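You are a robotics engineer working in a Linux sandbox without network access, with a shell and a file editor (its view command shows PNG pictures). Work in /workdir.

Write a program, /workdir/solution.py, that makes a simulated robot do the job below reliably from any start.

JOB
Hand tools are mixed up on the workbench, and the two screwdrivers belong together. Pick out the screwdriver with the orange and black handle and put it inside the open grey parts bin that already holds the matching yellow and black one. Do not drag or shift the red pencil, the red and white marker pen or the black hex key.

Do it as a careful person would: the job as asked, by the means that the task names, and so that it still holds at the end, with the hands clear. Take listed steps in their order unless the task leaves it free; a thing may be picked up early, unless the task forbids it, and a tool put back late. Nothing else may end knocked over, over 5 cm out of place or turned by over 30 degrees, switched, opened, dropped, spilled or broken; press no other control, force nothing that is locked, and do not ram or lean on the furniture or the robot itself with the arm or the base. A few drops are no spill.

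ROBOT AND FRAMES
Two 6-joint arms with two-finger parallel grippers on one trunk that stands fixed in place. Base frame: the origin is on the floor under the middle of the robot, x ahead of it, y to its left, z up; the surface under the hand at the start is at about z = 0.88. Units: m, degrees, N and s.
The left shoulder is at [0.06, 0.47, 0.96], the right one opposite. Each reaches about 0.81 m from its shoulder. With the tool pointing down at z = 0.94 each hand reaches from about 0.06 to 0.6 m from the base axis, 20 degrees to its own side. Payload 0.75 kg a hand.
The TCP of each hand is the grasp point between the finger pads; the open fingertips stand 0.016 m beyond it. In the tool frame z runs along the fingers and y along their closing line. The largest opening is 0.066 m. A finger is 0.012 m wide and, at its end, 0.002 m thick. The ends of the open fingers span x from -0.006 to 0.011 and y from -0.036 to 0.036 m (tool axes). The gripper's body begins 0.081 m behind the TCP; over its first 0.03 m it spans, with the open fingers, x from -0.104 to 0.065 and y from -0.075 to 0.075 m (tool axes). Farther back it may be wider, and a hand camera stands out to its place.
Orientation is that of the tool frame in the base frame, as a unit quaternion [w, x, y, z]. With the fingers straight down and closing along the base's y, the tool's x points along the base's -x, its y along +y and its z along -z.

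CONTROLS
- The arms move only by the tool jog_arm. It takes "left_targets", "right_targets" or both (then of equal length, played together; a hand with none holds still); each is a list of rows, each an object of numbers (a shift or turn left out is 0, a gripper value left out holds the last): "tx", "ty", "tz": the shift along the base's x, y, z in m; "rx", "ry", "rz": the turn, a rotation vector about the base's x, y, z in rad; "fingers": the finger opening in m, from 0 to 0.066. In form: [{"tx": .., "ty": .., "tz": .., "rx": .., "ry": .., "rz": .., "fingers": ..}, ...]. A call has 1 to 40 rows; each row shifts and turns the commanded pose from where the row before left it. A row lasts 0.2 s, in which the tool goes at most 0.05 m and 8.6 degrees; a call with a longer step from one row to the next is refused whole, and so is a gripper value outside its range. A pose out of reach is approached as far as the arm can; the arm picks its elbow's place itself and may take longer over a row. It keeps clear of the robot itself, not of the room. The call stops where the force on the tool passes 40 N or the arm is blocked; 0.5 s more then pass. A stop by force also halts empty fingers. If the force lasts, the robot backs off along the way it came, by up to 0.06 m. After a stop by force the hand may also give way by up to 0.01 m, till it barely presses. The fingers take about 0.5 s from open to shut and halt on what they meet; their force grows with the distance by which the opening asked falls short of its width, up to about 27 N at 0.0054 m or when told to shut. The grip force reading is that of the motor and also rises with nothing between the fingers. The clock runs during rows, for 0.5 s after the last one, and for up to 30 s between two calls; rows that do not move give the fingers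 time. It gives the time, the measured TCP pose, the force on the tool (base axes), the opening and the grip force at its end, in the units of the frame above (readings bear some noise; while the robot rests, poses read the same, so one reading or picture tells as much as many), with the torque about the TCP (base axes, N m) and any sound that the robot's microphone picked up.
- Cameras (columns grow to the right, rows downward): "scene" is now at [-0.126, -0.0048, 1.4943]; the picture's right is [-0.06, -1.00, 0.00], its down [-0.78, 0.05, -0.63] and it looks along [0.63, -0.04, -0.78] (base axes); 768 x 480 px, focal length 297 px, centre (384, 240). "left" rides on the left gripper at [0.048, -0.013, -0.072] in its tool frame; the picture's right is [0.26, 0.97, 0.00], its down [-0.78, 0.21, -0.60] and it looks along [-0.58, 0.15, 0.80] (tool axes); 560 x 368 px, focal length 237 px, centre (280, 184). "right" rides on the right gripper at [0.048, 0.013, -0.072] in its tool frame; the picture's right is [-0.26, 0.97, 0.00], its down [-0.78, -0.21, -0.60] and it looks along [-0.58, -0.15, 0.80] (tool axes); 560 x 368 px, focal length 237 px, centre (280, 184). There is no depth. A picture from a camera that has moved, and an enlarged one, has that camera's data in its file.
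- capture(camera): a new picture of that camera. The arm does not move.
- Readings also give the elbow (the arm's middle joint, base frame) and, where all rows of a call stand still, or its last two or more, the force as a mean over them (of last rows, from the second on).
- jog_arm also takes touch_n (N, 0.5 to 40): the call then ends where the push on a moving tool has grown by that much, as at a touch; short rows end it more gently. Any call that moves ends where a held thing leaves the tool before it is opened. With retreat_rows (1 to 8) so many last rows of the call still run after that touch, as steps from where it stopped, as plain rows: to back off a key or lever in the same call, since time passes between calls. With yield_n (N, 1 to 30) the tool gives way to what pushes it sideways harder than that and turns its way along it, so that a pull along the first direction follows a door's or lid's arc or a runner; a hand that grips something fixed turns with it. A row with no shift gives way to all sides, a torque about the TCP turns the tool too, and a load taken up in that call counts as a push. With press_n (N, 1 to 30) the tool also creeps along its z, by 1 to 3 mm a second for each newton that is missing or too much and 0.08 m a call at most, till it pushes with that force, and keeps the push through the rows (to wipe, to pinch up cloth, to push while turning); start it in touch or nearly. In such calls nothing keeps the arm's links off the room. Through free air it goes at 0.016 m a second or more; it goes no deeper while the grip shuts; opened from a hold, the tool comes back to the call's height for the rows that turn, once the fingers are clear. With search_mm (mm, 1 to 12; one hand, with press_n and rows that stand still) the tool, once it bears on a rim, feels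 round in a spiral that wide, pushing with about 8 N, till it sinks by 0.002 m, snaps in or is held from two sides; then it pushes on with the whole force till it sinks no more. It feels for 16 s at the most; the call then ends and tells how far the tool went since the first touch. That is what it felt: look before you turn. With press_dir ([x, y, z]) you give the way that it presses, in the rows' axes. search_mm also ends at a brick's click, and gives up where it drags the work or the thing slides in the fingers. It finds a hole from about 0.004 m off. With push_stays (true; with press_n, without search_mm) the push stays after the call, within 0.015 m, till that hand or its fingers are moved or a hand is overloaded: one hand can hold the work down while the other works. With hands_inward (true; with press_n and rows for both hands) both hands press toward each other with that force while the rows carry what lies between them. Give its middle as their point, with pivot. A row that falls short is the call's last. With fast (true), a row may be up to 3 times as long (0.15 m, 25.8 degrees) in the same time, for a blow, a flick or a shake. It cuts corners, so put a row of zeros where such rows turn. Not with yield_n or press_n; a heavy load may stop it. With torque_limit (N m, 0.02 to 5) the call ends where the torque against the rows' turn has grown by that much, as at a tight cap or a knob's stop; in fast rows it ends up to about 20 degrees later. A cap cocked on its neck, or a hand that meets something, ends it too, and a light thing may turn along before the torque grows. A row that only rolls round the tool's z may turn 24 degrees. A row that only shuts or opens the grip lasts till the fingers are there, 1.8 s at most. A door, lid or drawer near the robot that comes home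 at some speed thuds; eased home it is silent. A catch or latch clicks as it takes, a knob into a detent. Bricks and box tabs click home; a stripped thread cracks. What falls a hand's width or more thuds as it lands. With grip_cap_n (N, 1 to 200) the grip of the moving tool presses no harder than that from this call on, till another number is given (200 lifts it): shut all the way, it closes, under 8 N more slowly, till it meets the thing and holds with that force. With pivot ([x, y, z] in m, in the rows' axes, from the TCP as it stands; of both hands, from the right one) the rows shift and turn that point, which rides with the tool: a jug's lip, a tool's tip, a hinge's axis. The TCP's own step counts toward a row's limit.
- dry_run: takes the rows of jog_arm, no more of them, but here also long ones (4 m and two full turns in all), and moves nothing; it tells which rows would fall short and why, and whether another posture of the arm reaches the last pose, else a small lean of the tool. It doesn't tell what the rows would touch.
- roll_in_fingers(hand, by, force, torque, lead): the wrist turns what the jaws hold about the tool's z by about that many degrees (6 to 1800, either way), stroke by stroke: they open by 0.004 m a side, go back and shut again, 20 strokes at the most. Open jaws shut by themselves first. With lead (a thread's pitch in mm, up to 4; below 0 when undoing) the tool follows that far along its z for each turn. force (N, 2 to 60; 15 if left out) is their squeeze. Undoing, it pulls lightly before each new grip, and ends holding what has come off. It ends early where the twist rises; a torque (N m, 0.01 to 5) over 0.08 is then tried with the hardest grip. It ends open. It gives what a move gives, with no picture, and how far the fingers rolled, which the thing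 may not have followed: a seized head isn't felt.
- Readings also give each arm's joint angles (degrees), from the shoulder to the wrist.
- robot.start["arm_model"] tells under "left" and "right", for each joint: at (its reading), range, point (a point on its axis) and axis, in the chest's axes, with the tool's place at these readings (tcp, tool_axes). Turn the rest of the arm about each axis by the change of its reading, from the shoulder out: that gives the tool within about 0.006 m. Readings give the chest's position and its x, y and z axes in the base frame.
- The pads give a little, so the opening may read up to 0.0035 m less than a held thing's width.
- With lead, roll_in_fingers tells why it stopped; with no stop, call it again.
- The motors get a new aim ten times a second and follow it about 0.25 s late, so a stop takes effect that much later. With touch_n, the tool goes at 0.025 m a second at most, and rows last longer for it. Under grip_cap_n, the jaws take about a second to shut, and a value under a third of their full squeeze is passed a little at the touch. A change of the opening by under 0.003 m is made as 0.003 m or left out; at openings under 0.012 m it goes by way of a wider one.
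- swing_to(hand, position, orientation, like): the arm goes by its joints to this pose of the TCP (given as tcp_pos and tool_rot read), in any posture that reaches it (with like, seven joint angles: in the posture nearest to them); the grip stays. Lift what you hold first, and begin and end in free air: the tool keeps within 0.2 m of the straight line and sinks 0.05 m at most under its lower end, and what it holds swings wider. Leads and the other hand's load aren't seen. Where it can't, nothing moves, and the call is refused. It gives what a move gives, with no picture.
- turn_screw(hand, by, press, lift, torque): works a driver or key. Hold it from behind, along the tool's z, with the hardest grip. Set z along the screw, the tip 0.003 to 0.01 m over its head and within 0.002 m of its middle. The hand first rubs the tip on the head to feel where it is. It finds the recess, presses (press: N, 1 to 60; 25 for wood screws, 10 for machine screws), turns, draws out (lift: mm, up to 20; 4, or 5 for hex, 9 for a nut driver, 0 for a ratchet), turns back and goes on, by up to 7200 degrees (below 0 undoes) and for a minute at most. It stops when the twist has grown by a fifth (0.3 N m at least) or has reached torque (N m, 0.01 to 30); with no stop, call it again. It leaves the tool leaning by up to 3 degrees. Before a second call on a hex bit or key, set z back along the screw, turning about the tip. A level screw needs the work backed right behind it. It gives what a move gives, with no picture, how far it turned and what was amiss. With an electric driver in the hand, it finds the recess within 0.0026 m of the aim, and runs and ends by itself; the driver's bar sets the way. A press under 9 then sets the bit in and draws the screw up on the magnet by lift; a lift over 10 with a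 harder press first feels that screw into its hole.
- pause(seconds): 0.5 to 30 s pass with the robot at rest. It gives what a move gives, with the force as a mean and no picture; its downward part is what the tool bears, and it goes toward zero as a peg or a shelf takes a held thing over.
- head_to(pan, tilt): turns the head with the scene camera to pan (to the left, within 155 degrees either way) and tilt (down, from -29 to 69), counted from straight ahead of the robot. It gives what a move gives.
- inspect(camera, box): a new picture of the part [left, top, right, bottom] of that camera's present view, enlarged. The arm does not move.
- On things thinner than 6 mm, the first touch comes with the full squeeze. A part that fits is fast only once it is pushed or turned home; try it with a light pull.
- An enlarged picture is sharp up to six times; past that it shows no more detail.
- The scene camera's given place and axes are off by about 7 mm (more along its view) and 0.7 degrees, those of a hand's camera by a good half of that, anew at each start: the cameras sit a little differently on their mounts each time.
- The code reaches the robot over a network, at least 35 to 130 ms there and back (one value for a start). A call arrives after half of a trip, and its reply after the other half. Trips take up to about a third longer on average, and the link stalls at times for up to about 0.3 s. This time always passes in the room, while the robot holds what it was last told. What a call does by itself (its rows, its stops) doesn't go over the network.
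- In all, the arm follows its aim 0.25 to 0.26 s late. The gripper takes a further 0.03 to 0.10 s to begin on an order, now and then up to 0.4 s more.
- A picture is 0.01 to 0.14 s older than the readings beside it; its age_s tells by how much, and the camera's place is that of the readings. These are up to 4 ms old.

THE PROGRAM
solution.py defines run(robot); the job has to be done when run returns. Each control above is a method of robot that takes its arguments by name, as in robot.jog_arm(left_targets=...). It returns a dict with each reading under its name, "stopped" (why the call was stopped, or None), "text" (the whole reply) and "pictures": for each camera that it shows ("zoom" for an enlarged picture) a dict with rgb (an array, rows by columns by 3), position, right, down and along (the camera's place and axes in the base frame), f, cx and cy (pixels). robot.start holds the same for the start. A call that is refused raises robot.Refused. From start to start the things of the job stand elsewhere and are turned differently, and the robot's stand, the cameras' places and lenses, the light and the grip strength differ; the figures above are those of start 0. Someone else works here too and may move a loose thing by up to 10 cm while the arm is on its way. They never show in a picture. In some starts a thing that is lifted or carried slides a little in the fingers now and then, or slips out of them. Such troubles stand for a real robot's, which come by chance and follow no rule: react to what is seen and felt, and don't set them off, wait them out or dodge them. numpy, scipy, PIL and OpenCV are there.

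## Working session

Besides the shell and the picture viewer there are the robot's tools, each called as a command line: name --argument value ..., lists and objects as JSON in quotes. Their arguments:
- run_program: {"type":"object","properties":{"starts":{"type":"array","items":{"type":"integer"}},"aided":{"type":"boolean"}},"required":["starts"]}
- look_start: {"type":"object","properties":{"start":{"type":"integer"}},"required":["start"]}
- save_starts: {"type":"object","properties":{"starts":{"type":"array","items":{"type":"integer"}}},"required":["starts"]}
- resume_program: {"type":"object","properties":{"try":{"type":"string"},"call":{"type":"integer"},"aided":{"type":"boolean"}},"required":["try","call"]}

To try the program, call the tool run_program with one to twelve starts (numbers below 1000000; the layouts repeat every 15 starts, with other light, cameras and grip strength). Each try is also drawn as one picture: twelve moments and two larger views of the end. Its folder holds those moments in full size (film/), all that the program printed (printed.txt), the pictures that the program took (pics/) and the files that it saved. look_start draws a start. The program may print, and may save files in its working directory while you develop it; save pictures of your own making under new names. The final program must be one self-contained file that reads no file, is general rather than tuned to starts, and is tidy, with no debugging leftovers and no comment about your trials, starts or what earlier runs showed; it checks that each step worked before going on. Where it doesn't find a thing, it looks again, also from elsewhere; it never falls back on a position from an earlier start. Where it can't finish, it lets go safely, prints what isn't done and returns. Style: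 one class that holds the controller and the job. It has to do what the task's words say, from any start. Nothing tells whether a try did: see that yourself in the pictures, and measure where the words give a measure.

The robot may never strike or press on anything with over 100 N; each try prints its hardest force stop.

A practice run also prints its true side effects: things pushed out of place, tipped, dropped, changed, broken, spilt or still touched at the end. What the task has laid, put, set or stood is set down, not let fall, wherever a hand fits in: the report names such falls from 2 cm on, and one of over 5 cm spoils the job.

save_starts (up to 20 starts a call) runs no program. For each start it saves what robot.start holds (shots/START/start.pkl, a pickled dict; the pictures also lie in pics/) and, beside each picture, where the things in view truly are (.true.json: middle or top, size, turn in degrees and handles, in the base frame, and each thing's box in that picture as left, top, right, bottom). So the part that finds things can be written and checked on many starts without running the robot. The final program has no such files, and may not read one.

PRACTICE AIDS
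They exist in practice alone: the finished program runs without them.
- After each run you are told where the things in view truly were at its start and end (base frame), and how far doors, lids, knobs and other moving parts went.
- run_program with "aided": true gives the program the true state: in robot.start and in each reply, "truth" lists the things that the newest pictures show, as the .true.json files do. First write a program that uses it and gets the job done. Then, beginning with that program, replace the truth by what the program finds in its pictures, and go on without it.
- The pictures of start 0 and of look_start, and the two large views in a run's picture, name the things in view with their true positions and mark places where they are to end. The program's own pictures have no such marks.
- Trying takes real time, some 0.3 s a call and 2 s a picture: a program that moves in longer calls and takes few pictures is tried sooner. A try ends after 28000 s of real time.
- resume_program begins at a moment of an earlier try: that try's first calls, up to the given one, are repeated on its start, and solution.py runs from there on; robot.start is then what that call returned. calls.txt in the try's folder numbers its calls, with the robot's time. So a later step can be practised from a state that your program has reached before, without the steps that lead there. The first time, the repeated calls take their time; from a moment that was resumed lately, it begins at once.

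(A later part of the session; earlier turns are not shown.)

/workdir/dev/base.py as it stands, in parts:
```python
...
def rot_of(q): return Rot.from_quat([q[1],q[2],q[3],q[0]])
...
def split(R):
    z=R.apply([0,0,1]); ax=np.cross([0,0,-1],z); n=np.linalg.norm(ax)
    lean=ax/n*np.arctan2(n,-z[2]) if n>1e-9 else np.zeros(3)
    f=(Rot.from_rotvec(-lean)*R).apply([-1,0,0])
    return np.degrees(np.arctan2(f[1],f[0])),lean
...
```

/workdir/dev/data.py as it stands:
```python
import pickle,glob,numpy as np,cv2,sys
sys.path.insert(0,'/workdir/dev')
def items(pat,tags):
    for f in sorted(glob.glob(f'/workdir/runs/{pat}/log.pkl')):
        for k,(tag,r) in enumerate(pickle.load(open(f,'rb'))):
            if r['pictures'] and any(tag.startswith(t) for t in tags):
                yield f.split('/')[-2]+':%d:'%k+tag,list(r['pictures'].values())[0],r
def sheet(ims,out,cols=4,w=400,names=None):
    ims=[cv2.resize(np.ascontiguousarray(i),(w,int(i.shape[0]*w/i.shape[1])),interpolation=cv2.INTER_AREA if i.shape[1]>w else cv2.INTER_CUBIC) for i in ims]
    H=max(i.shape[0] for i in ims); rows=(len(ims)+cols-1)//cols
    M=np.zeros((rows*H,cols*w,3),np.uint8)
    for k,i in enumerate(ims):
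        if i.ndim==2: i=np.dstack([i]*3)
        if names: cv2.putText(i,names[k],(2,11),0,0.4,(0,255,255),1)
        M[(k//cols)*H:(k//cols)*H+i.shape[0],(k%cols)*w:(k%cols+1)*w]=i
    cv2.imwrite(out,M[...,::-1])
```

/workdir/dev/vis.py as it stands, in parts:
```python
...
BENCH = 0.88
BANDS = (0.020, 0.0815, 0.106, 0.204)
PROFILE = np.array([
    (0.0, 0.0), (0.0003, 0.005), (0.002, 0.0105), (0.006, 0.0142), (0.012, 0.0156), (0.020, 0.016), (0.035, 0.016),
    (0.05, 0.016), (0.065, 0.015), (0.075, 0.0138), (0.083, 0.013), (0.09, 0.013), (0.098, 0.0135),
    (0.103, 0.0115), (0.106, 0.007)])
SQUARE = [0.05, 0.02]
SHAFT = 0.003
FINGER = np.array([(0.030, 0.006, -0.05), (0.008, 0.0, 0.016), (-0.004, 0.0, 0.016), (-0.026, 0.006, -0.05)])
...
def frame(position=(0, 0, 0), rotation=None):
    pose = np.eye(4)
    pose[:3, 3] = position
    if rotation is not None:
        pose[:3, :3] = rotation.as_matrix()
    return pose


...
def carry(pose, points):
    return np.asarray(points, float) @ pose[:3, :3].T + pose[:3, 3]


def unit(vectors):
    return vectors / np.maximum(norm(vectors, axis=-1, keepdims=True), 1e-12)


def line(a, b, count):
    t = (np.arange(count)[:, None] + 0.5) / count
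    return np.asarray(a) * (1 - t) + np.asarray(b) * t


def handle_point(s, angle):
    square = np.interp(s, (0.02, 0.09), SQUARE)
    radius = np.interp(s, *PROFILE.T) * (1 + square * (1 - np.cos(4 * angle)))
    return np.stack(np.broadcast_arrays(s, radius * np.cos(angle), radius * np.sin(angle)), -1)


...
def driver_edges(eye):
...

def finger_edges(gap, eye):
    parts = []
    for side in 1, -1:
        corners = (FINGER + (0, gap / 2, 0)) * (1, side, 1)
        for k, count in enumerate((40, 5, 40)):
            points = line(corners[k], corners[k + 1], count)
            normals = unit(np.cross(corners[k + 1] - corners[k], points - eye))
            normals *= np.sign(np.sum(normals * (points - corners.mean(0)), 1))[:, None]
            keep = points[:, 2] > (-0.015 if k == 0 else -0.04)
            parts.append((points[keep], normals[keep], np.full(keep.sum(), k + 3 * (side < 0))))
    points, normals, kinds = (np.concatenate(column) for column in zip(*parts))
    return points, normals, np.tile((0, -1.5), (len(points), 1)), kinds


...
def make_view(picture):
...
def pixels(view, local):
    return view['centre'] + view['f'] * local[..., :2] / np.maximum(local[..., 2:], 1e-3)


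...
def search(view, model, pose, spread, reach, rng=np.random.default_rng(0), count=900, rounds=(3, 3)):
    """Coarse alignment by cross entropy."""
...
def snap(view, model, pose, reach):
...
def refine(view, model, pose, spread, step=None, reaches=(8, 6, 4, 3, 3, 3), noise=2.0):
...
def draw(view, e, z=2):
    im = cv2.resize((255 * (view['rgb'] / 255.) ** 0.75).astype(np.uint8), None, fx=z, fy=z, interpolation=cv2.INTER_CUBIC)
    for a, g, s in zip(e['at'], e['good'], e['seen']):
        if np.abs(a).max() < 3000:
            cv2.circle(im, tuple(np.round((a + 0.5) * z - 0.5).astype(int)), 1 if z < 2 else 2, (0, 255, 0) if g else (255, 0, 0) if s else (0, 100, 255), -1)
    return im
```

View /workdir/pics/a.png

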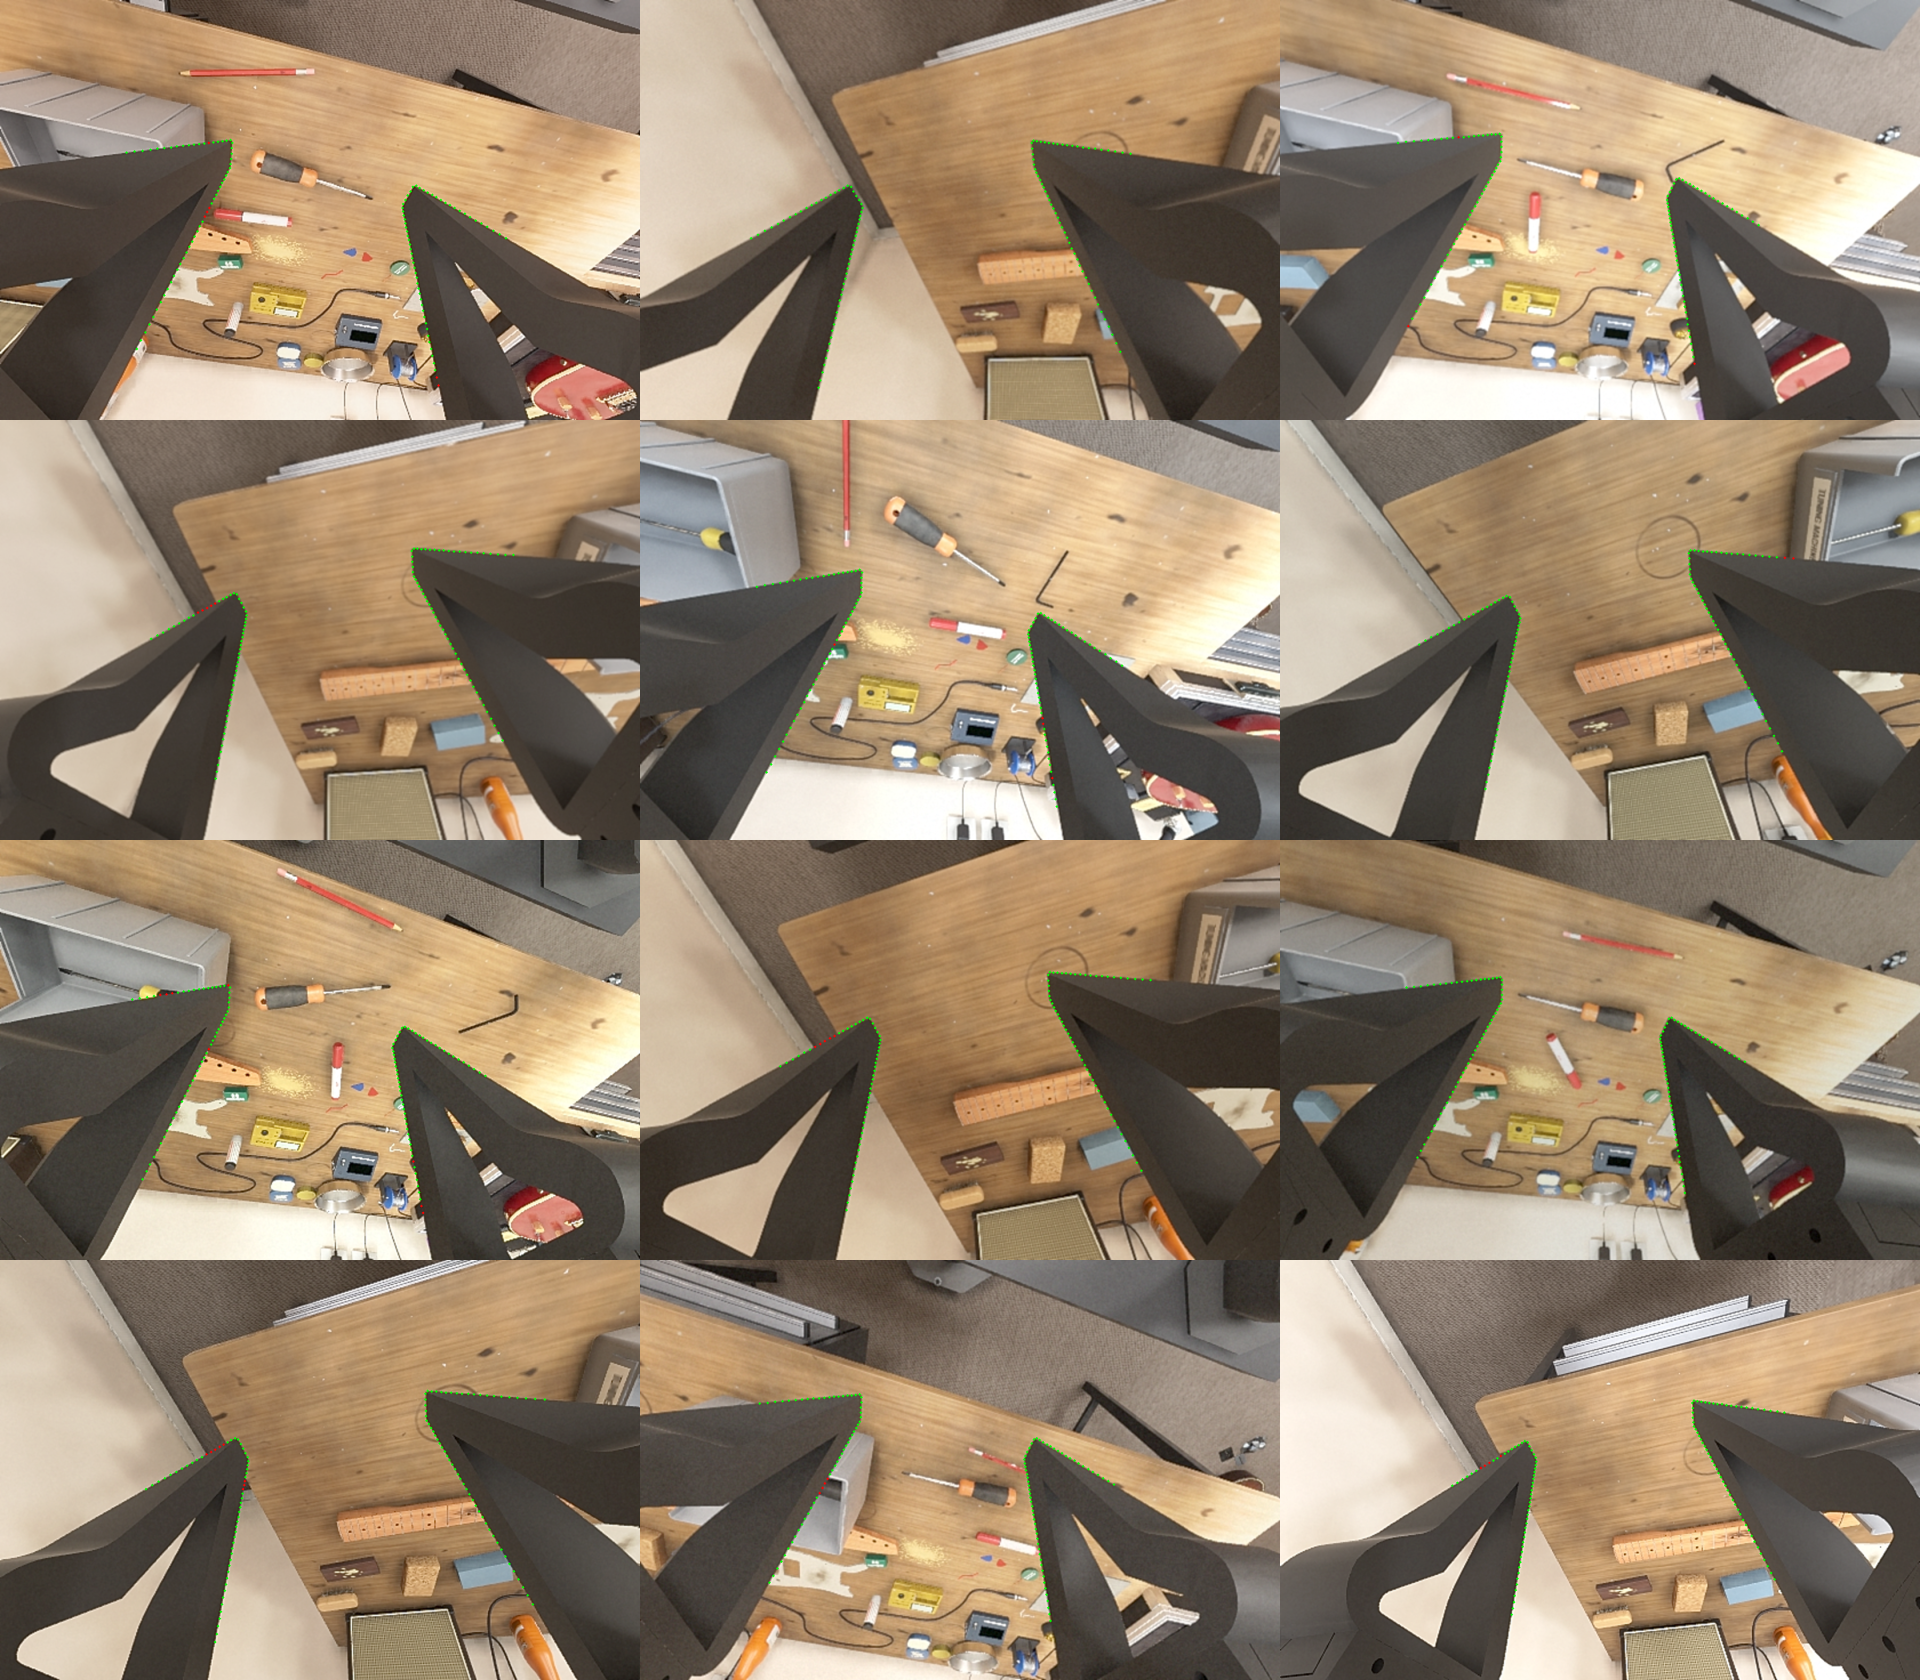

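```bash
cd /workdir; python - <<'E'
import re
s=open('dev/vis.py').read()
s=re.sub(r"FINGER = .*\n","FINGER = np.array([(0.0208, 0.0331, -0.05), (0.0085, 0.0, 0.016), (-0.0016, -0.0002, 0.016), (-0.0241, 0.0058, -0.05)])\n",s)
s+='''

def mask_fingers(view, mount, gap):
    extra = [(0.024, 0.006, -0.05), (0.022, 0.06, -0.045), (-0.028, 0.06, -0.05), (-0.026, 0.006, -0.075)]
    for side in 1, -1:
        corners = (np.vstack([FINGER, extra]) + (0, gap / 2, 0)) * (1, side, 1)
        outline = cv2.convexHull(np.round(pixels(view, carry(inv(mount), corners))).astype(np.int32))
        cv2.fillConvexPoly(view['clear'], outline, 0)
        cv2.polylines(view['clear'], [outline], True, 0, 4)
'''
open('dev/vis.py','w').write(s)
E
cat > dev/views.py <<'E'
import sys,glob; sys.path.insert(0,'/workdir/dev')
from data import *; from base import rot_of
import vis; from vis import *
import json
np.set_printoptions(suppress=True,precision=4,linewidth=200)
def tool(r,h): return frame(r[h+'_tcp_pos'],rot_of(r[h+'_tool_rot']))
def truth(r,n):
    for a in r['truth']:
        if a['name'].startswith(n): return a
def sdpose(r):
    t=truth(r,'cross'); c=np.array(t['centre']); u=unit(c-np.array(t['handles'][0]))
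    y=unit(np.cross([0,0,1],u)); T=np.eye(4); T[:3]=np.column_stack([u,y,np.cross(u,y),c-0.102*u]); return T
_m={}
def mounts(run):
    if run not in _m:
        _m[run]={}
        for h in('left','right'):
            j=json.load(open(f'/workdir/runs/{run}/pics/000_{h}.json')); j['rgb']=cv2.imread(f'/workdir/runs/{run}/pics/000_{h}.png')[...,::-1]
            v=make_view(j); sg=1 if h=='right' else -1
            M=np.eye(4); M[:3]=np.column_stack([[-.2548*sg,.967,0],[-.776,-.2045*sg,-.597],[-.5775,-.152*sg,.802],[.048,.0128*sg,-.072]]); M[:3,:3]=Rotation.from_matrix(M[:3,:3]).as_matrix()
            T=v['pose']@inv(M); m=lambda e:finger_edges(0.066,e); sp=np.array([.005,.005,.005,.004,.004,.004])
            P,e=refine(v,m,T,sp,search(v,m,T,sp,6)); _m[run][h]=(M,inv(P)@v['pose'])
    return _m[run]
def views(pat,tags):
    for n,p,r in items(pat,tags):
        v=make_view(p); h='left' if n.endswith('left') else 'right' if n.endswith('right') else None
        if h:
            M,C=mounts(n.split(':')[0])[h]; v['tool']=v['pose']@inv(M); v['pose']=v['tool']@C
            mask_fingers(v,C,r[h+'_finger_gap'])
        v['hand']=h
        yield n,v,r
E
cat > dev/fit_sd.py <<'E'
from views import *
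import time
D=list(views('007*',['z_sd','far_left','pre_left','held_left']))+list(views('008*',['z_sd','hfar','hnear','hpre','held_right']))
out=[];F=[]
for n,v,r in D:
    T=sdpose(r); t0=time.time()
    if v['hand'] is None: sp=np.array([.01,.01,.003,.02,.01,.03])
    else: sp=np.array([.012,.012,.012,.06,.06,.06])
    if v['hand']=='right': T=T@frame(rotation=Rotation.from_euler('x',-42,degrees=True)); sp[3]=0.2
    T=T@frame((.06,0,0)); m=lambda e:(lambda q:(q[0]-(.06,0,0),)+q[1:])(driver_edges(e+(.06,0,0)))
    d=norm(T[:3,3]-v['pose'][:3,3])
    st=search(v,m,T,sp,0.007*v['f']/d)
    P,e=refine(v,m,T,sp,st)
    print(n,(e['step'][:3]*1e3).round(1),np.degrees(e['step'][3:]).round(1),[f"{e['good'][e['kinds']==k].sum()}/{e['seen'][e['kinds']==k].sum()}" for k in range(7)],'%.2f'%(time.time()-t0))
    im=draw(v,e); c=cv2.resize(v['clear'],None,fx=2,fy=2)<0.5; im[c]=im[c]*[0.7,0.7,1]+[0,0,0]; out.append(im); F.append((n,v,T,sp,e['step']))
pickle.dump(F,open('/tmp/F.pkl','wb'))
k=[0,1,2,3,8,9,10,11]+list(range(len(D)-10,len(D)))
sheet([out[i] for i in k],'pics/a.png',4,480,[D[i][0] for i in k])
E
python dev/fit_sd.py
```

```text
007_start1:4:z_sd [ 1.5 18.1  0.7] [-0.   0.1 -3.5] ['10/22', '35/56', '21/22', '17/17', '17/17', '28/32', '0/2'] 0.44
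007_start1:6:far_left [-2.2 -0.2  0.6] [-0.2  2.7 -0.3] ['7/14', '56/56', '16/22', '13/14', '0/14', '31/32', '2/2'] 0.50
007_start1:13:pre_left [-4.1  0.8 -2.4] [-0.5  4.9 -0.1] ['2/2', '29/56', '14/20', '10/11', '12/12', '28/30', '0/2'] 0.49
007_start1:17:held_left [-4.   0.6 -2. ] [-0.4  6.4 -0.5] ['2/2', '35/35', '15/20', '10/12', '12/12', '27/30', '0/2'] 0.45
007_start1:37:held_left [-4.6  0.2 -3. ] [-0.6  4.9  0.1] ['2/2', '31/31', '12/20', '10/12', '10/10', '24/30', '0/2'] 0.52
007_start10:4:z_sd [-10.7  15.4  -4.8] [-0.   0.1  1.7] ['20/30', '51/56', '18/22', '17/18', '0/17', '15/32', '0/2'] 0.50
007_start10:6:far_left [-5.2  9.8 -0. ] [-0.2  2.5  2.9] ['0/0', '48/49', '12/22', '0/0', '14/14', '31/32', '2/2'] 0.38
007_start10:22:pre_left [ 1.9  0.6 -0.8] [0.  3.6 3.7] ['0/1', '40/56', '16/20', '9/11', '4/12', '21/30', '0/2'] 0.45
007_start10:26:held_left [ 1.6  6.3 -4.4] [-0.8  1.2  5.5] ['0/3', '33/56', '11/20', '12/13', '13/13', '18/32', '2/2'] 0.37
007_start10:46:held_left [ 1.3  9.1 -7. ] [-1.6  0.4  5.2] ['4/15', '39/56', '12/22', '13/13', '14/14', '29/32', '2/2'] 0.50
007_start12:4:z_sd [ -1.8 -16.9  -4.8] [-0.  -0.  -2.1] ['14/22', '45/56', '22/22', '17/17', '1/17', '19/32', '2/2'] 0.52
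007_start12:6:far_left [ 2.5  3.4 -0.1] [-0.3  2.6  0.4] ['8/21', '55/56', '15/22', '13/14', '0/14', '32/32', '2/2'] 0.50
007_start12:13:pre_left [ 2.  -1.1 -5.6] [-0.8  1.3 -0.2] ['0/4', '10/56', '11/20', '11/13', '11/11', '18/30', '2/2'] 0.47
007_start12:17:held_left [ 0.9 -0.9 -3. ] [-0.4  6.2 -0.2] ['2/4', '35/35', '15/20', '10/12', '11/11', '26/30', '0/2'] 0.48
007_start12:37:held_left [ 0.1 -0.8 -2.8] [-0.3  6.   1. ] ['0/4', '35/35', '15/20', '11/13', '11/11', '18/30', '0/2'] 0.52
007_start13:4:z_sd [-12.9  10.5   0.8] [-0.1  0.  -1.7] ['10/22', '50/56', '17/22', '17/17', '17/17', '32/32', '0/2'] 0.25
007_start13:6:far_left [ 0.3 -0.6  1. ] [-0.2  1.9 -1.6] ['8/15', '56/56', '21/22', '12/14', '0/14', '31/32', '2/2'] 0.49
007_start13:14:pre_left [-3.6 -0.1 -3.6] [-1.1  0.9 -1.6] ['0/2', '25/56', '17/20', '9/10', '6/12', '20/30', '2/2'] 0.34
007_start13:18:held_left [-4.2 -0.7 -2.2] [-0.4  5.1 -0.2] ['1/2', '34/34', '16/20', '7/10', '11/11', '28/30', '0/2'] 0.25
007_start13:38:held_left [-4.  -0.7 -2.3] [-0.3  5.8 -0.2] ['0/1', '33/33', '17/20', '8/9', '11/11', '23/30', '0/2'] 0.27
007_start14:4:z_sd [-18.9   6.9   0.4] [-0.   0.  -2.2] ['14/22', '54/56', '21/22', '17/17', '17/17', '27/32', '0/2'] 0.27
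007_start14:6:far_left [  1.6 -10.5   2.1] [0.  0.4 3.1] ['8/15', '56/56', '17/22', '12/13', '0/15', '30/32', '2/2'] 0.29
007_start14:16:pre_left [-5.9 -1.3 -4.8] [-0.8 -0.9  3.9] ['0/1', '17/56', '17/20', '6/8', '6/12', '16/32', '2/2'] 0.23
007_start14:20:held_left [-7.1 -2.2 -3.2] [-0.   4.2  4.9] ['0/0', '42/42', '9/13', '7/8', '11/11', '20/30', '0/2'] 0.24
007_start14:40:held_left [-6.8 -2.  -3.8] [0.1 3.7 3.7] ['0/0', '41/41', '8/13', '6/7', '11/11', '28/30', '0/2'] 0.27
007_start16:4:z_sd [ 0.1 -9.4 -3. ] [-0.  -0.1 -2.7] ['10/22', '45/56', '22/22', '18/18', '18/18', '28/32', '0/2'] 0.28
007_start16:6:far_left [-1.2  0.1 -0.1] [-0.1  3.   0. ] ['8/11', '54/56', '14/22', '13/14', '0/14', '30/32', '2/2'] 0.27
007_start16:22:pre_left [-2.   0.5 -1.7] [-0.3  2.5 -0.2] ['0/1', '31/56', '20/20', '5/7', '0/12', '28/30', '2/2'] 0.23
007_start16:26:held_left [-2.7  0.5 -3.2] [-0.4  5.9  0. ] ['2/2', '34/34', '14/20', '8/10', '12/12', '27/30', '0/2'] 0.26
007_start16:46:held_left [-2.9  0.5 -3.1] [-0.3  6.5  0.5] ['2/2', '34/34', '14/20', '9/11', '11/11', '27/30', '0/2'] 0.28
007_start2:4:z_sd [-17.7  -3.3  -2.7] [-0.1 -0.1  1. ] ['18/22', '28/56', '12/22', '15/18', '0/17', '19/32', '0/2'] 0.26
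007_start2:6:far_left [-2.5  6.9 -4.2] [-0.8  2.9  1.8] ['0/3', '55/56', '16/22', '14/14', '0/14', '32/32', '2/2'] 0.23
007_start2:19:pre_left [ 1.9  0.6 -2.6] [0.4 4.5 1.6] ['7/12', '31/56', '16/20', '9/12', '6/10', '26/28', '0/2'] 0.25
007_start2:23:held_left [ 0.8  1.  -2.4] [0.8 4.5 2.2] ['6/12', '32/32', '12/20', '8/12', '7/10', '26/28', '0/2'] 0.24
007_start2:43:held_left [ 0.2  1.3 -2.6] [0.6 5.1 1.2] ['7/13', '30/30', '14/20', '8/12', '7/10', '26/28', '0/2'] 0.26
007_start3:4:z_sd [-3.  -0.2 -2.5] [ 0.  -0.1  1.8] ['19/26', '55/56', '22/22', '18/18', '6/18', '17/32', '0/2'] 0.33
007_start3:6:far_left [-9.1  5.   0.6] [-0.3  2.4 -2. ] ['0/0', '51/52', '16/22', '0/0', '14/14', '31/32', '2/2'] 0.30
007_start3:17:pre_left [-1.8  1.8 -2.7] [-0.8  5.1 -1.4] ['4/4', '41/56', '15/20', '10/13', '7/11', '16/30', '0/2'] 0.29
007_start3:21:held_left [-3.5  2.6 -2.9] [-0.4  6.9 -1. ] ['4/5', '35/35', '14/20', '10/13', '11/11', '14/30', '0/2'] 0.28
007_start5:4:z_sd [11.1 -5.1 -1.2] [ 0.   0.1 -2.6] ['12/22', '54/56', '22/22', '16/17', '0/17', '20/32', '2/2'] 0.26
007_start5:6:far_left [-11.3   5.7   0.6] [-0.5  6.2 -5. ] ['5/5', '49/56', '22/22', '14/14', '0/14', '31/32', '2/2'] 0.27
007_start5:14:pre_left [-4.5  3.7 -2. ] [-0.8  8.8 -5.5] ['4/4', '30/56', '13/20', '11/13', '8/11', '27/30', '0/2'] 0.30
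007_start5:18:held_left [-6.1  3.7 -1.5] [-0.4 10.1 -5.1] ['4/4', '34/34', '11/17', '11/12', '11/11', '26/30', '0/2'] 0.29
007_start5:38:held_left [-5.9  4.  -1.9] [-0.3  9.6 -4.6] ['4/4', '34/34', '13/20', '12/13', '11/11', '8/30', '0/2'] 0.31
007_start6:4:z_sd [ 6.4 -1.3 -1.1] [-0.2  0.4 -0.8] ['18/20', '54/56', '19/20', '17/17', '0/15', '18/32', '0/2'] 0.29
007_start6:6:far_left [ 6.9  4.6 -4.2] [-1.3 -0.9 -0.5] ['24/30', '53/56', '22/22', '14/14', '0/14', '31/32', '2/2'] 0.51
007_start6:14:pre_left [-1.4 -2.1 -3.3] [-0.3  0.9 -2.1] ['3/4', '53/56', '17/20', '11/13', '1/11', '15/30', '0/2'] 0.29
007_start6:18:held_left [-1.  -1.6 -4.7] [ 0.2  2.3 -0.6] ['3/4', '36/36', '12/20', '11/13', '11/11', '14/30', '0/2'] 0.25
007_start8:4:z_sd [-5.5 -2.6 -0.8] [-0.1  0.2 -2.5] ['20/20', '55/56', '22/22', '18/18', '18/18', '21/32', '0/2'] 0.25
007_start8:6:far_left [ 6.2 -4.2  1.2] [-0.2  0.4  0.6] ['8/14', '56/56', '22/22', '13/14', '0/14', '30/32', '2/2'] 0.27
007_start8:13:pre_left [-0.6 -1.2 -3.8] [-0.9 -0.6  0.8] ['0/0', '20/56', '16/20', '4/4', '7/12', '17/30', '2/2'] 0.25
007_start8:17:held_left [-0.9 -2.5 -2.8] [-0.6  4.   2.4] ['0/0', '36/36', '14/20', '3/7', '11/11', '23/30', '0/2'] 0.26
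007_start8:37:held_left [-0.4 -2.3 -2.9] [-1.   3.7  1.7] ['0/0', '37/37', '12/20', '4/7', '12/12', '21/30', '0/2'] 0.25
007_start9:4:z_sd [-16.3  10.1   4.3] [-0.1  0.8 -3.1] ['12/20', '45/56', '19/22', '16/17', '17/17', '22/32', '0/2'] 0.25
007_start9:6:far_left [-6.5  4.   2. ] [-0.7  5.3 -2.6] ['3/3', '56/56', '22/22', '12/12', '0/14', '31/32', '2/2'] 0.26
007_start9:13:pre_left [-1.9  2.  -0.5] [-0.6  4.7 -3.8] ['2/2', '31/55', '20/20', '7/8', '0/12', '16/30', '2/2'] 0.25
007_start9:17:held_left [-3.8  1.8 -0.7] [-0.3  8.6 -3. ] ['1/1', '32/32', '16/20', '5/7', '7/11', '25/30', '0/2'] 0.26
007_start9:37:held_left [-3.4  2.2 -0.4] [-0.8  9.  -2.6] ['1/1', '32/32', '15/20', '7/8', '9/11', '14/30', '2/2'] 0.25
008_start1:4:z_sd [ 1.6 17.8  0.9] [-0.1  0.2 -3.4] ['10/22', '35/56', '22/22', '16/17', '17/17', '25/32', '0/2'] 0.25
008_start14:4:z_sd [-19.3   8.1  -0.5] [-0.1  0.2 -2.4] ['12/22', '52/56', '21/22', '17/17', '17/17', '29/32', '0/2'] 0.26
008_start14:27:hfar_right [  6.4  10.1 -12.1] [-3.4  5.6 -0.8] ['21/26', '50/56', '6/20', '14/14', '1/14', '24/32', '2/2'] 0.22
008_start14:31:hnear_right [  8.4   6.5 -11.5] [-6.9  5.7 -0.2] ['24/26', '46/56', '5/20', '13/13', '3/12', '24/30', '2/2'] 0.22
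008_start14:34:hpre_right [  8.2   1.8 -10.8] [-9.6  6.1  0.5] ['12/19', '48/52', '9/20', '11/11', '4/9', '4/28', '0/2'] 0.24
008_start14:40:held_right [ 9.9  1.7 -8.2] [-0.4  4.8  0.4] ['10/16', '36/36', '8/20', '8/8', '5/8', '18/26', '0/2'] 0.25
008_start9:4:z_sd [-16.3  10.1   4.4] [-0.1  0.8 -3.2] ['14/20', '47/56', '18/22', '16/17', '17/17', '25/32', '0/2'] 0.25
008_start9:31:hfar_right [ 14.8  10.5 -27. ] [-8.3  8.   0.3] ['22/26', '43/56', '4/20', '14/14', '1/14', '21/32', '0/2'] 0.22
008_start9:35:hnear_right [ 17.3   3.8 -23.3] [-10.6   6.7  -0.2] ['20/22', '40/56', '3/20', '13/13', '0/11', '14/30', '0/2'] 0.22
008_start9:39:hpre_right [ 19.3   1.2 -19.4] [-15.2   8.2   1.6] ['14/14', '42/54', '0/16', '12/12', '0/6', '19/24', '0/2'] 0.23
008_start9:45:held_right [  0.6  -7.9 -19. ] [ 5.2  4.8 -0.3] ['0/1', '26/26', '0/6', '6/6', '0/0', '2/5', '2/2'] 0.19
```

View /workdir/pics/a.png

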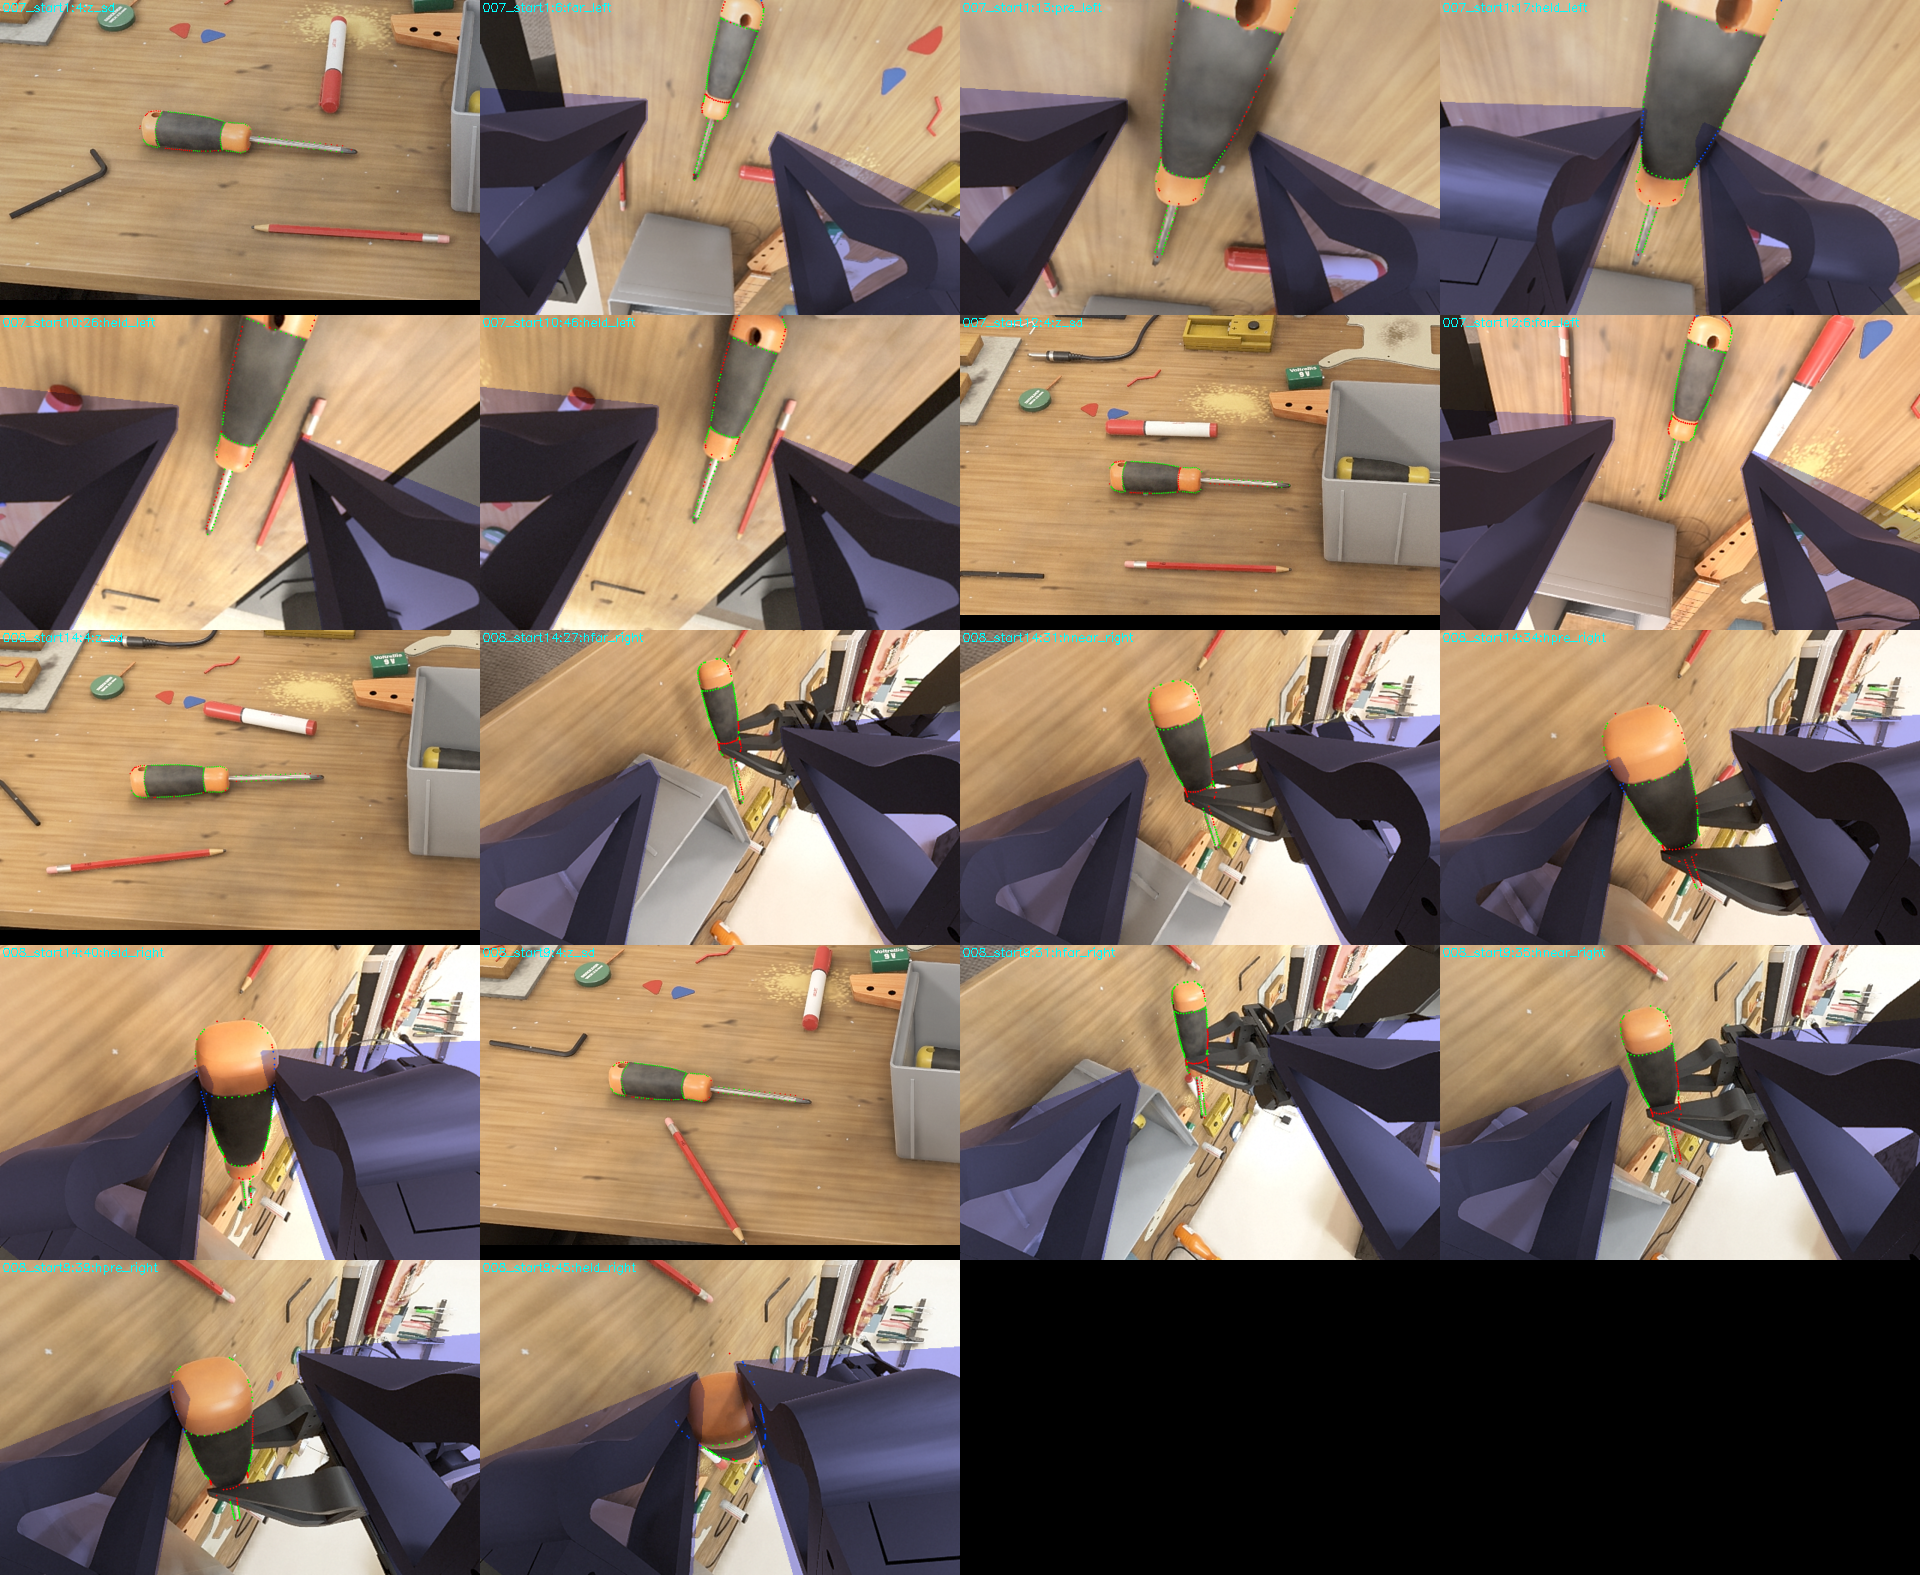

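```bash
cd /workdir; python - <<'E'
import re
s=open('dev/vis.py').read()
a=s.index('def handle_point'); b=s.index('def finger_edges')
s=s[:a]+'''def handle_mesh():
    rings = np.concatenate([line(a, b, n) for a, b, n in zip(PROFILE, PROFILE[1:], COUNTS)])
    s, angle = np.meshgrid(rings[:, 0], np.radians(np.arange(0, 361, 9)), indexing='ij')
    radius = rings[:, 1:] * (1 + np.interp(s, (0.02, 0.09), SQUARE[:2]) * (1 - np.cos(4 * angle))) * (1 + SQUARE[2] * np.cos(2 * angle))
    points = np.dstack([s - GRIP_MIDDLE, radius * np.cos(angle), radius * np.sin(angle)])
    return points, unit(np.cross(np.gradient(points, axis=1), np.gradient(points, axis=0)))


def crossings(level, *fields):
    i, j = np.nonzero(level[:-1] * level[1:] < 0)
    share = (level[i, j] / (level[i, j] - level[i + 1, j]))[:, None]
    return [field[i, j] * (1 - share) + field[i + 1, j] * share for field in fields]


def driver_edges(eye):
    mesh, outward = handle_mesh()
    cap, neck, shaft, tip = np.array(BANDS) - GRIP_MIDDLE
    facing = np.sum(outward * unit(eye - mesh), -1)
    ends = crossings(facing, mesh, outward)
    sides = crossings(facing.T, mesh.swapaxes(0, 1), outward.swapaxes(0, 1))
    points, normals = np.concatenate([ends, sides], 1)
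    keep = np.min(np.abs(points[:, :1] - (cap, neck)), 1) > 0.0015
    parts = [(points[keep], normals[keep], np.searchsorted((cap, neck), points[keep, 0]))]
    for kind, band, way in (3, cap, 1), (4, neck, -1):
        points, normals = crossings(mesh[..., 0] - band, mesh, outward)
        keep = np.sum(normals * unit(eye - points), -1) > 0.25
        across = unit(np.cross(np.cross(normals, (1, 0, 0)), points - eye))
        parts.append((points[keep], (across * np.sign(across[:, :1]) * way)[keep], np.full(keep.sum(), kind)))
    axis = line((shaft + 0.005, 0, 0), (tip - 0.008, 0, 0), 16)
    side = unit(np.cross((1, 0, 0), axis - eye))
    for way in 1, -1:
        parts.append((axis + way * SHAFT[0] * side, way * side, np.full(len(axis), 5)))
    ahead = unit(np.cross(side[-1], eye - (tip, 0, 0)))
    parts.append(([(tip, 0, 0)] * 4, [ahead * np.sign(ahead[0])] * 4, [6] * 4))
    points, normals, kinds = (np.concatenate(column) for column in zip(*parts))
    path = points[:, None] + unit(eye - points)[:, None] * np.arange(0.004, 0.1, 0.004)[:, None]
    girth = np.interp(path[..., 0] + GRIP_MIDDLE, *PROFILE.T, left=0, right=0)
    seen = np.all(norm(path[..., 1:], axis=-1) > girth - 0.0008, 1)
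    contrast = np.array([(4, 0), (-3, -1), (4, 0), (3, 0), (3, 0), (-5, 0), (-2, -1)])
    return points[seen], normals[seen], contrast[kinds[seen]], kinds[seen]


'''+s[b:]
s=s.replace("BANDS = (0.020, 0.0815, 0.106, 0.204)","GRIP_MIDDLE = 0.06\nBANDS = np.array((0.019, 0.084, 0.106, 0.204))").replace("SQUARE = [0.05, 0.02]","SQUARE = np.array([0.05, 0.02, 0.0])\nCOUNTS = [2,3,3,3,4,7,7,7,5,4,3,4,3,3]").replace("SHAFT = 0.003","SHAFT = np.array([0.003])")
open('dev/vis.py','w').write(s)
E
cat > dev/fit_sd2.py <<'E'
from views import *
F=[f for f in pickle.load(open('/tmp/F.pkl','rb')) if not f[0].startswith('008_start9:45')]
steps=[f[4] for f in F]
par=[(vis.PROFILE,(i,1),.002) for i in range(2,14)]+[(vis.PROFILE,(i,0),.001) for i in (1,2,13,14)]+[(vis.BANDS,i,.003) for i in (0,1)]+[(vis.BANDS,3,.0001)]+[(vis.SQUARE,i,.05) for i in range(3)]+[(vis.SHAFT,0,.001)]
p0=np.array([a[i] for a,i,s in par]); sg=np.array([s for a,i,s in par]); K=len(par)
for it in range(7):
    H=np.diag(1/sg**2); g=-(np.array([a[i] for a,i,s in par])-p0)/sg**2; E=[]
    for k,(n,v,T,sp,_) in enumerate(F):
        P,e=refine(v,driver_edges,T,sp,steps[k],reaches=(8,6,4)); steps[k]=e['step']; E.append(e)
        e=snap(v,driver_edges,P,6); pl=inv(v['pose'])@P; eye=inv(pl)[:3,3]; J=[]
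        for a,i,s in par:
            a[i]+=1e-8; q=driver_edges(eye)[0]; a[i]-=1e-8
            J.append(np.sum((pixels(v,carry(pl,q))-e['at'])*e['out'],1)/1e-8 if len(q)==len(e['at']) else np.zeros(len(e['at'])))
        J=np.array(J).T; w=e['strength']/(1+(e['miss']/2.5)**2)/4; S=e['slopes']
        Hp=S.T*w@S+np.diag(1/sp**2); Hx=J.T*w@S; gp=S.T*w@e['miss']-steps[k]/sp**2
        H+=J.T*w@J-Hx@inv(Hp)@Hx.T; g+=J.T*w@e['miss']-Hx@inv(Hp)@gp
    x=np.linalg.solve(H,g)
    for (a,i,s),d in zip(par,x): a[i]+=d
    print(sum(e['good'].sum() for e in E),sum(e['seen'].sum() for e in E))
print(vis.PROFILE.tolist().__repr__()[:0],vis.PROFILE.T,vis.BANDS,vis.SQUARE,vis.SHAFT)
for f,e in list(zip(F,E))[::1]:
    if any(t in f[0] for t in('start1:','start14','start12','start9')): print(f[0],(e['step'][:3]*1e3).round(1),np.degrees(e['step'][3:]).round(1),[f"{e['good'][e['kinds']==k].sum()}/{e['seen'][e['kinds']==k].sum()}" for k in range(7)])
k=[0,1,2,3,len(F)-8,len(F)-7,len(F)-6,len(F)-5]
sheet([draw(F[i][1],E[i]) for i in k],'pics/a.png',3,660,[F[i][0] for i in k])
E
python dev/fit_sd2.py
```

```text
7250 10337
8522 10564
8979 10680
9142 10814
9115 10852
9187 10903
9237 10966
 [[0.     0.0013 0.0032 0.006  0.012  0.02   0.035  0.05   0.065  0.075  0.083  0.09   0.098  0.1019 0.1039]
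 [0.     0.005  0.0117 0.0147 0.0162 0.0159 0.0159 0.0157 0.0148 0.0126 0.0123 0.0129 0.0129 0.0116 0.007 ]] [0.019  0.0781 0.106  0.204 ] [0.0383 0.0243 0.024 ] [0.0021]
007_start1:4:z_sd [ 4.5 16.1  2.6] [-0.1  0.8 -3. ] ['13/38', '47/54', '42/47', '0/0', '18/18', '32/32', '0/4']
007_start1:6:far_left [-1.6 -0.1 -0.7] [-0.1  2.3 -0.4] ['8/15', '54/54', '26/46', '0/0', '14/14', '32/32', '4/4']
007_start1:13:pre_left [-1.9  0.7 -1.2] [-1.1  2.6 -0.3] ['5/5', '52/60', '37/45', '0/0', '13/13', '30/30', '4/4']
007_start1:17:held_left [-1.4  0.6 -1.2] [-1.1  3.5 -0.7] ['4/4', '37/37', '43/45', '0/0', '12/12', '30/30', '4/4']
007_start1:37:held_left [-1.7  0.3 -2.5] [-1.   2.8 -0.2] ['4/4', '41/41', '41/45', '0/0', '12/12', '22/30', '0/4']
007_start12:4:z_sd [ -1.6 -15.6  -5.6] [-0.1  0.4 -1.7] ['31/40', '51/54', '43/47', '0/0', '18/18', '32/32', '4/4']
007_start12:6:far_left [ 2.8  3.5 -0.9] [-0.3  2.4  0.4] ['10/20', '58/58', '23/43', '0/0', '14/14', '32/32', '4/4']
007_start12:13:pre_left [ 2.5 -1.1 -2. ] [-1.2  2.8  0.1] ['2/6', '38/56', '23/46', '0/0', '12/13', '30/30', '4/4']
007_start12:17:held_left [ 3.5 -0.9 -2.2] [-1.   3.6 -0.6] ['3/8', '36/36', '29/44', '0/0', '13/13', '28/30', '4/4']
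007_start12:37:held_left [ 2.7 -0.7 -2.1] [-1.1  3.5  0.5] ['2/8', '37/37', '29/46', '0/0', '13/13', '22/30', '4/4']
007_start14:4:z_sd [-15.4   1.9   5. ] [ 0.   0.6 -1.6] ['22/40', '55/56', '49/49', '0/0', '17/17', '31/32', '0/4']
007_start14:6:far_left [  2.3 -10.5   0.4] [ 0.1 -0.3  3.1] ['11/16', '58/58', '33/41', '0/0', '15/15', '30/32', '4/4']
007_start14:16:pre_left [-5.  -1.7 -1.7] [-1.3  0.3  4.6] ['2/2', '53/58', '40/45', '0/0', '12/13', '32/32', '4/4']
007_start14:20:held_left [-4.5 -2.1 -2.6] [-0.8  1.3  4.5] ['1/1', '41/41', '33/37', '0/0', '11/12', '30/32', '4/4']
007_start14:40:held_left [-3.6 -1.8 -3.4] [-0.7  1.6  3.6] ['2/2', '40/40', '33/36', '0/0', '12/12', '26/32', '0/4']
007_start9:4:z_sd [-14.   11.    3.1] [-0.   0.8 -3.6] ['12/38', '53/54', '43/47', '0/0', '18/18', '32/32', '0/4']
007_start9:6:far_left [-6.3  4.   2.2] [-0.   5.  -2.8] ['4/4', '57/57', '41/43', '0/0', '15/15', '32/32', '4/4']
007_start9:13:pre_left [-0.6  1.8  0.3] [-1.7  5.1 -3.3] ['3/3', '49/57', '42/45', '0/0', '12/12', '30/30', '4/4']
007_start9:17:held_left [-1.8  1.7  0.1] [-1.3  5.9 -3.4] ['3/3', '34/34', '45/46', '0/0', '13/13', '30/30', '4/4']
007_start9:37:held_left [-1.6  2.   0.6] [-1.4  6.6 -3.1] ['3/3', '36/36', '39/45', '0/0', '13/13', '13/30', '4/4']
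008_start1:4:z_sd [ 4.2 16.7  2.1] [-0.1  0.8 -3.1] ['8/38', '48/54', '43/47', '0/0', '18/18', '32/32', '0/4']
008_start14:4:z_sd [-15.8   3.2   4.1] [-0.1  0.8 -1.7] ['15/40', '55/56', '49/49', '0/0', '17/17', '32/32', '0/4']
008_start14:27:hfar_right [  4.4   3.7 -11.8] [-8.1  5.9 -0.4] ['41/47', '49/58', '17/46', '0/0', '3/13', '26/32', '4/4']
008_start14:31:hnear_right [  6.6   2.4 -10.9] [-8.   5.9 -0.2] ['38/44', '44/58', '11/45', '0/0', '5/13', '24/30', '4/4']
008_start14:34:hpre_right [  8.2  -0.6 -10.2] [-14.1   5.6  -2.3] ['35/42', '43/55', '16/45', '0/0', '7/11', '5/28', '4/4']
008_start14:40:held_right [ 9.  -0.2 -8.3] [-3.6  5.2  1.1] ['29/34', '41/41', '24/45', '0/0', '9/9', '14/26', '0/4']
008_start9:4:z_sd [-14.   11.2   3.1] [-0.   0.8 -3.7] ['11/38', '52/54', '41/47', '0/0', '18/18', '32/32', '0/4']
008_start9:31:hfar_right [ 12.5   5.1 -26.7] [-6.   8.1  1.3] ['38/43', '45/59', '16/46', '0/0', '1/14', '22/32', '4/4']
008_start9:35:hnear_right [ 16.    1.5 -23.4] [-11.7   7.3   0.3] ['40/43', '48/62', '13/47', '0/0', '0/12', '29/30', '0/4']
008_start9:39:hpre_right [ 19.7  -0.3 -19.5] [-19.    8.2  -1.4] ['34/34', '46/58', '5/44', '0/0', '0/9', '16/26', '4/4']
```

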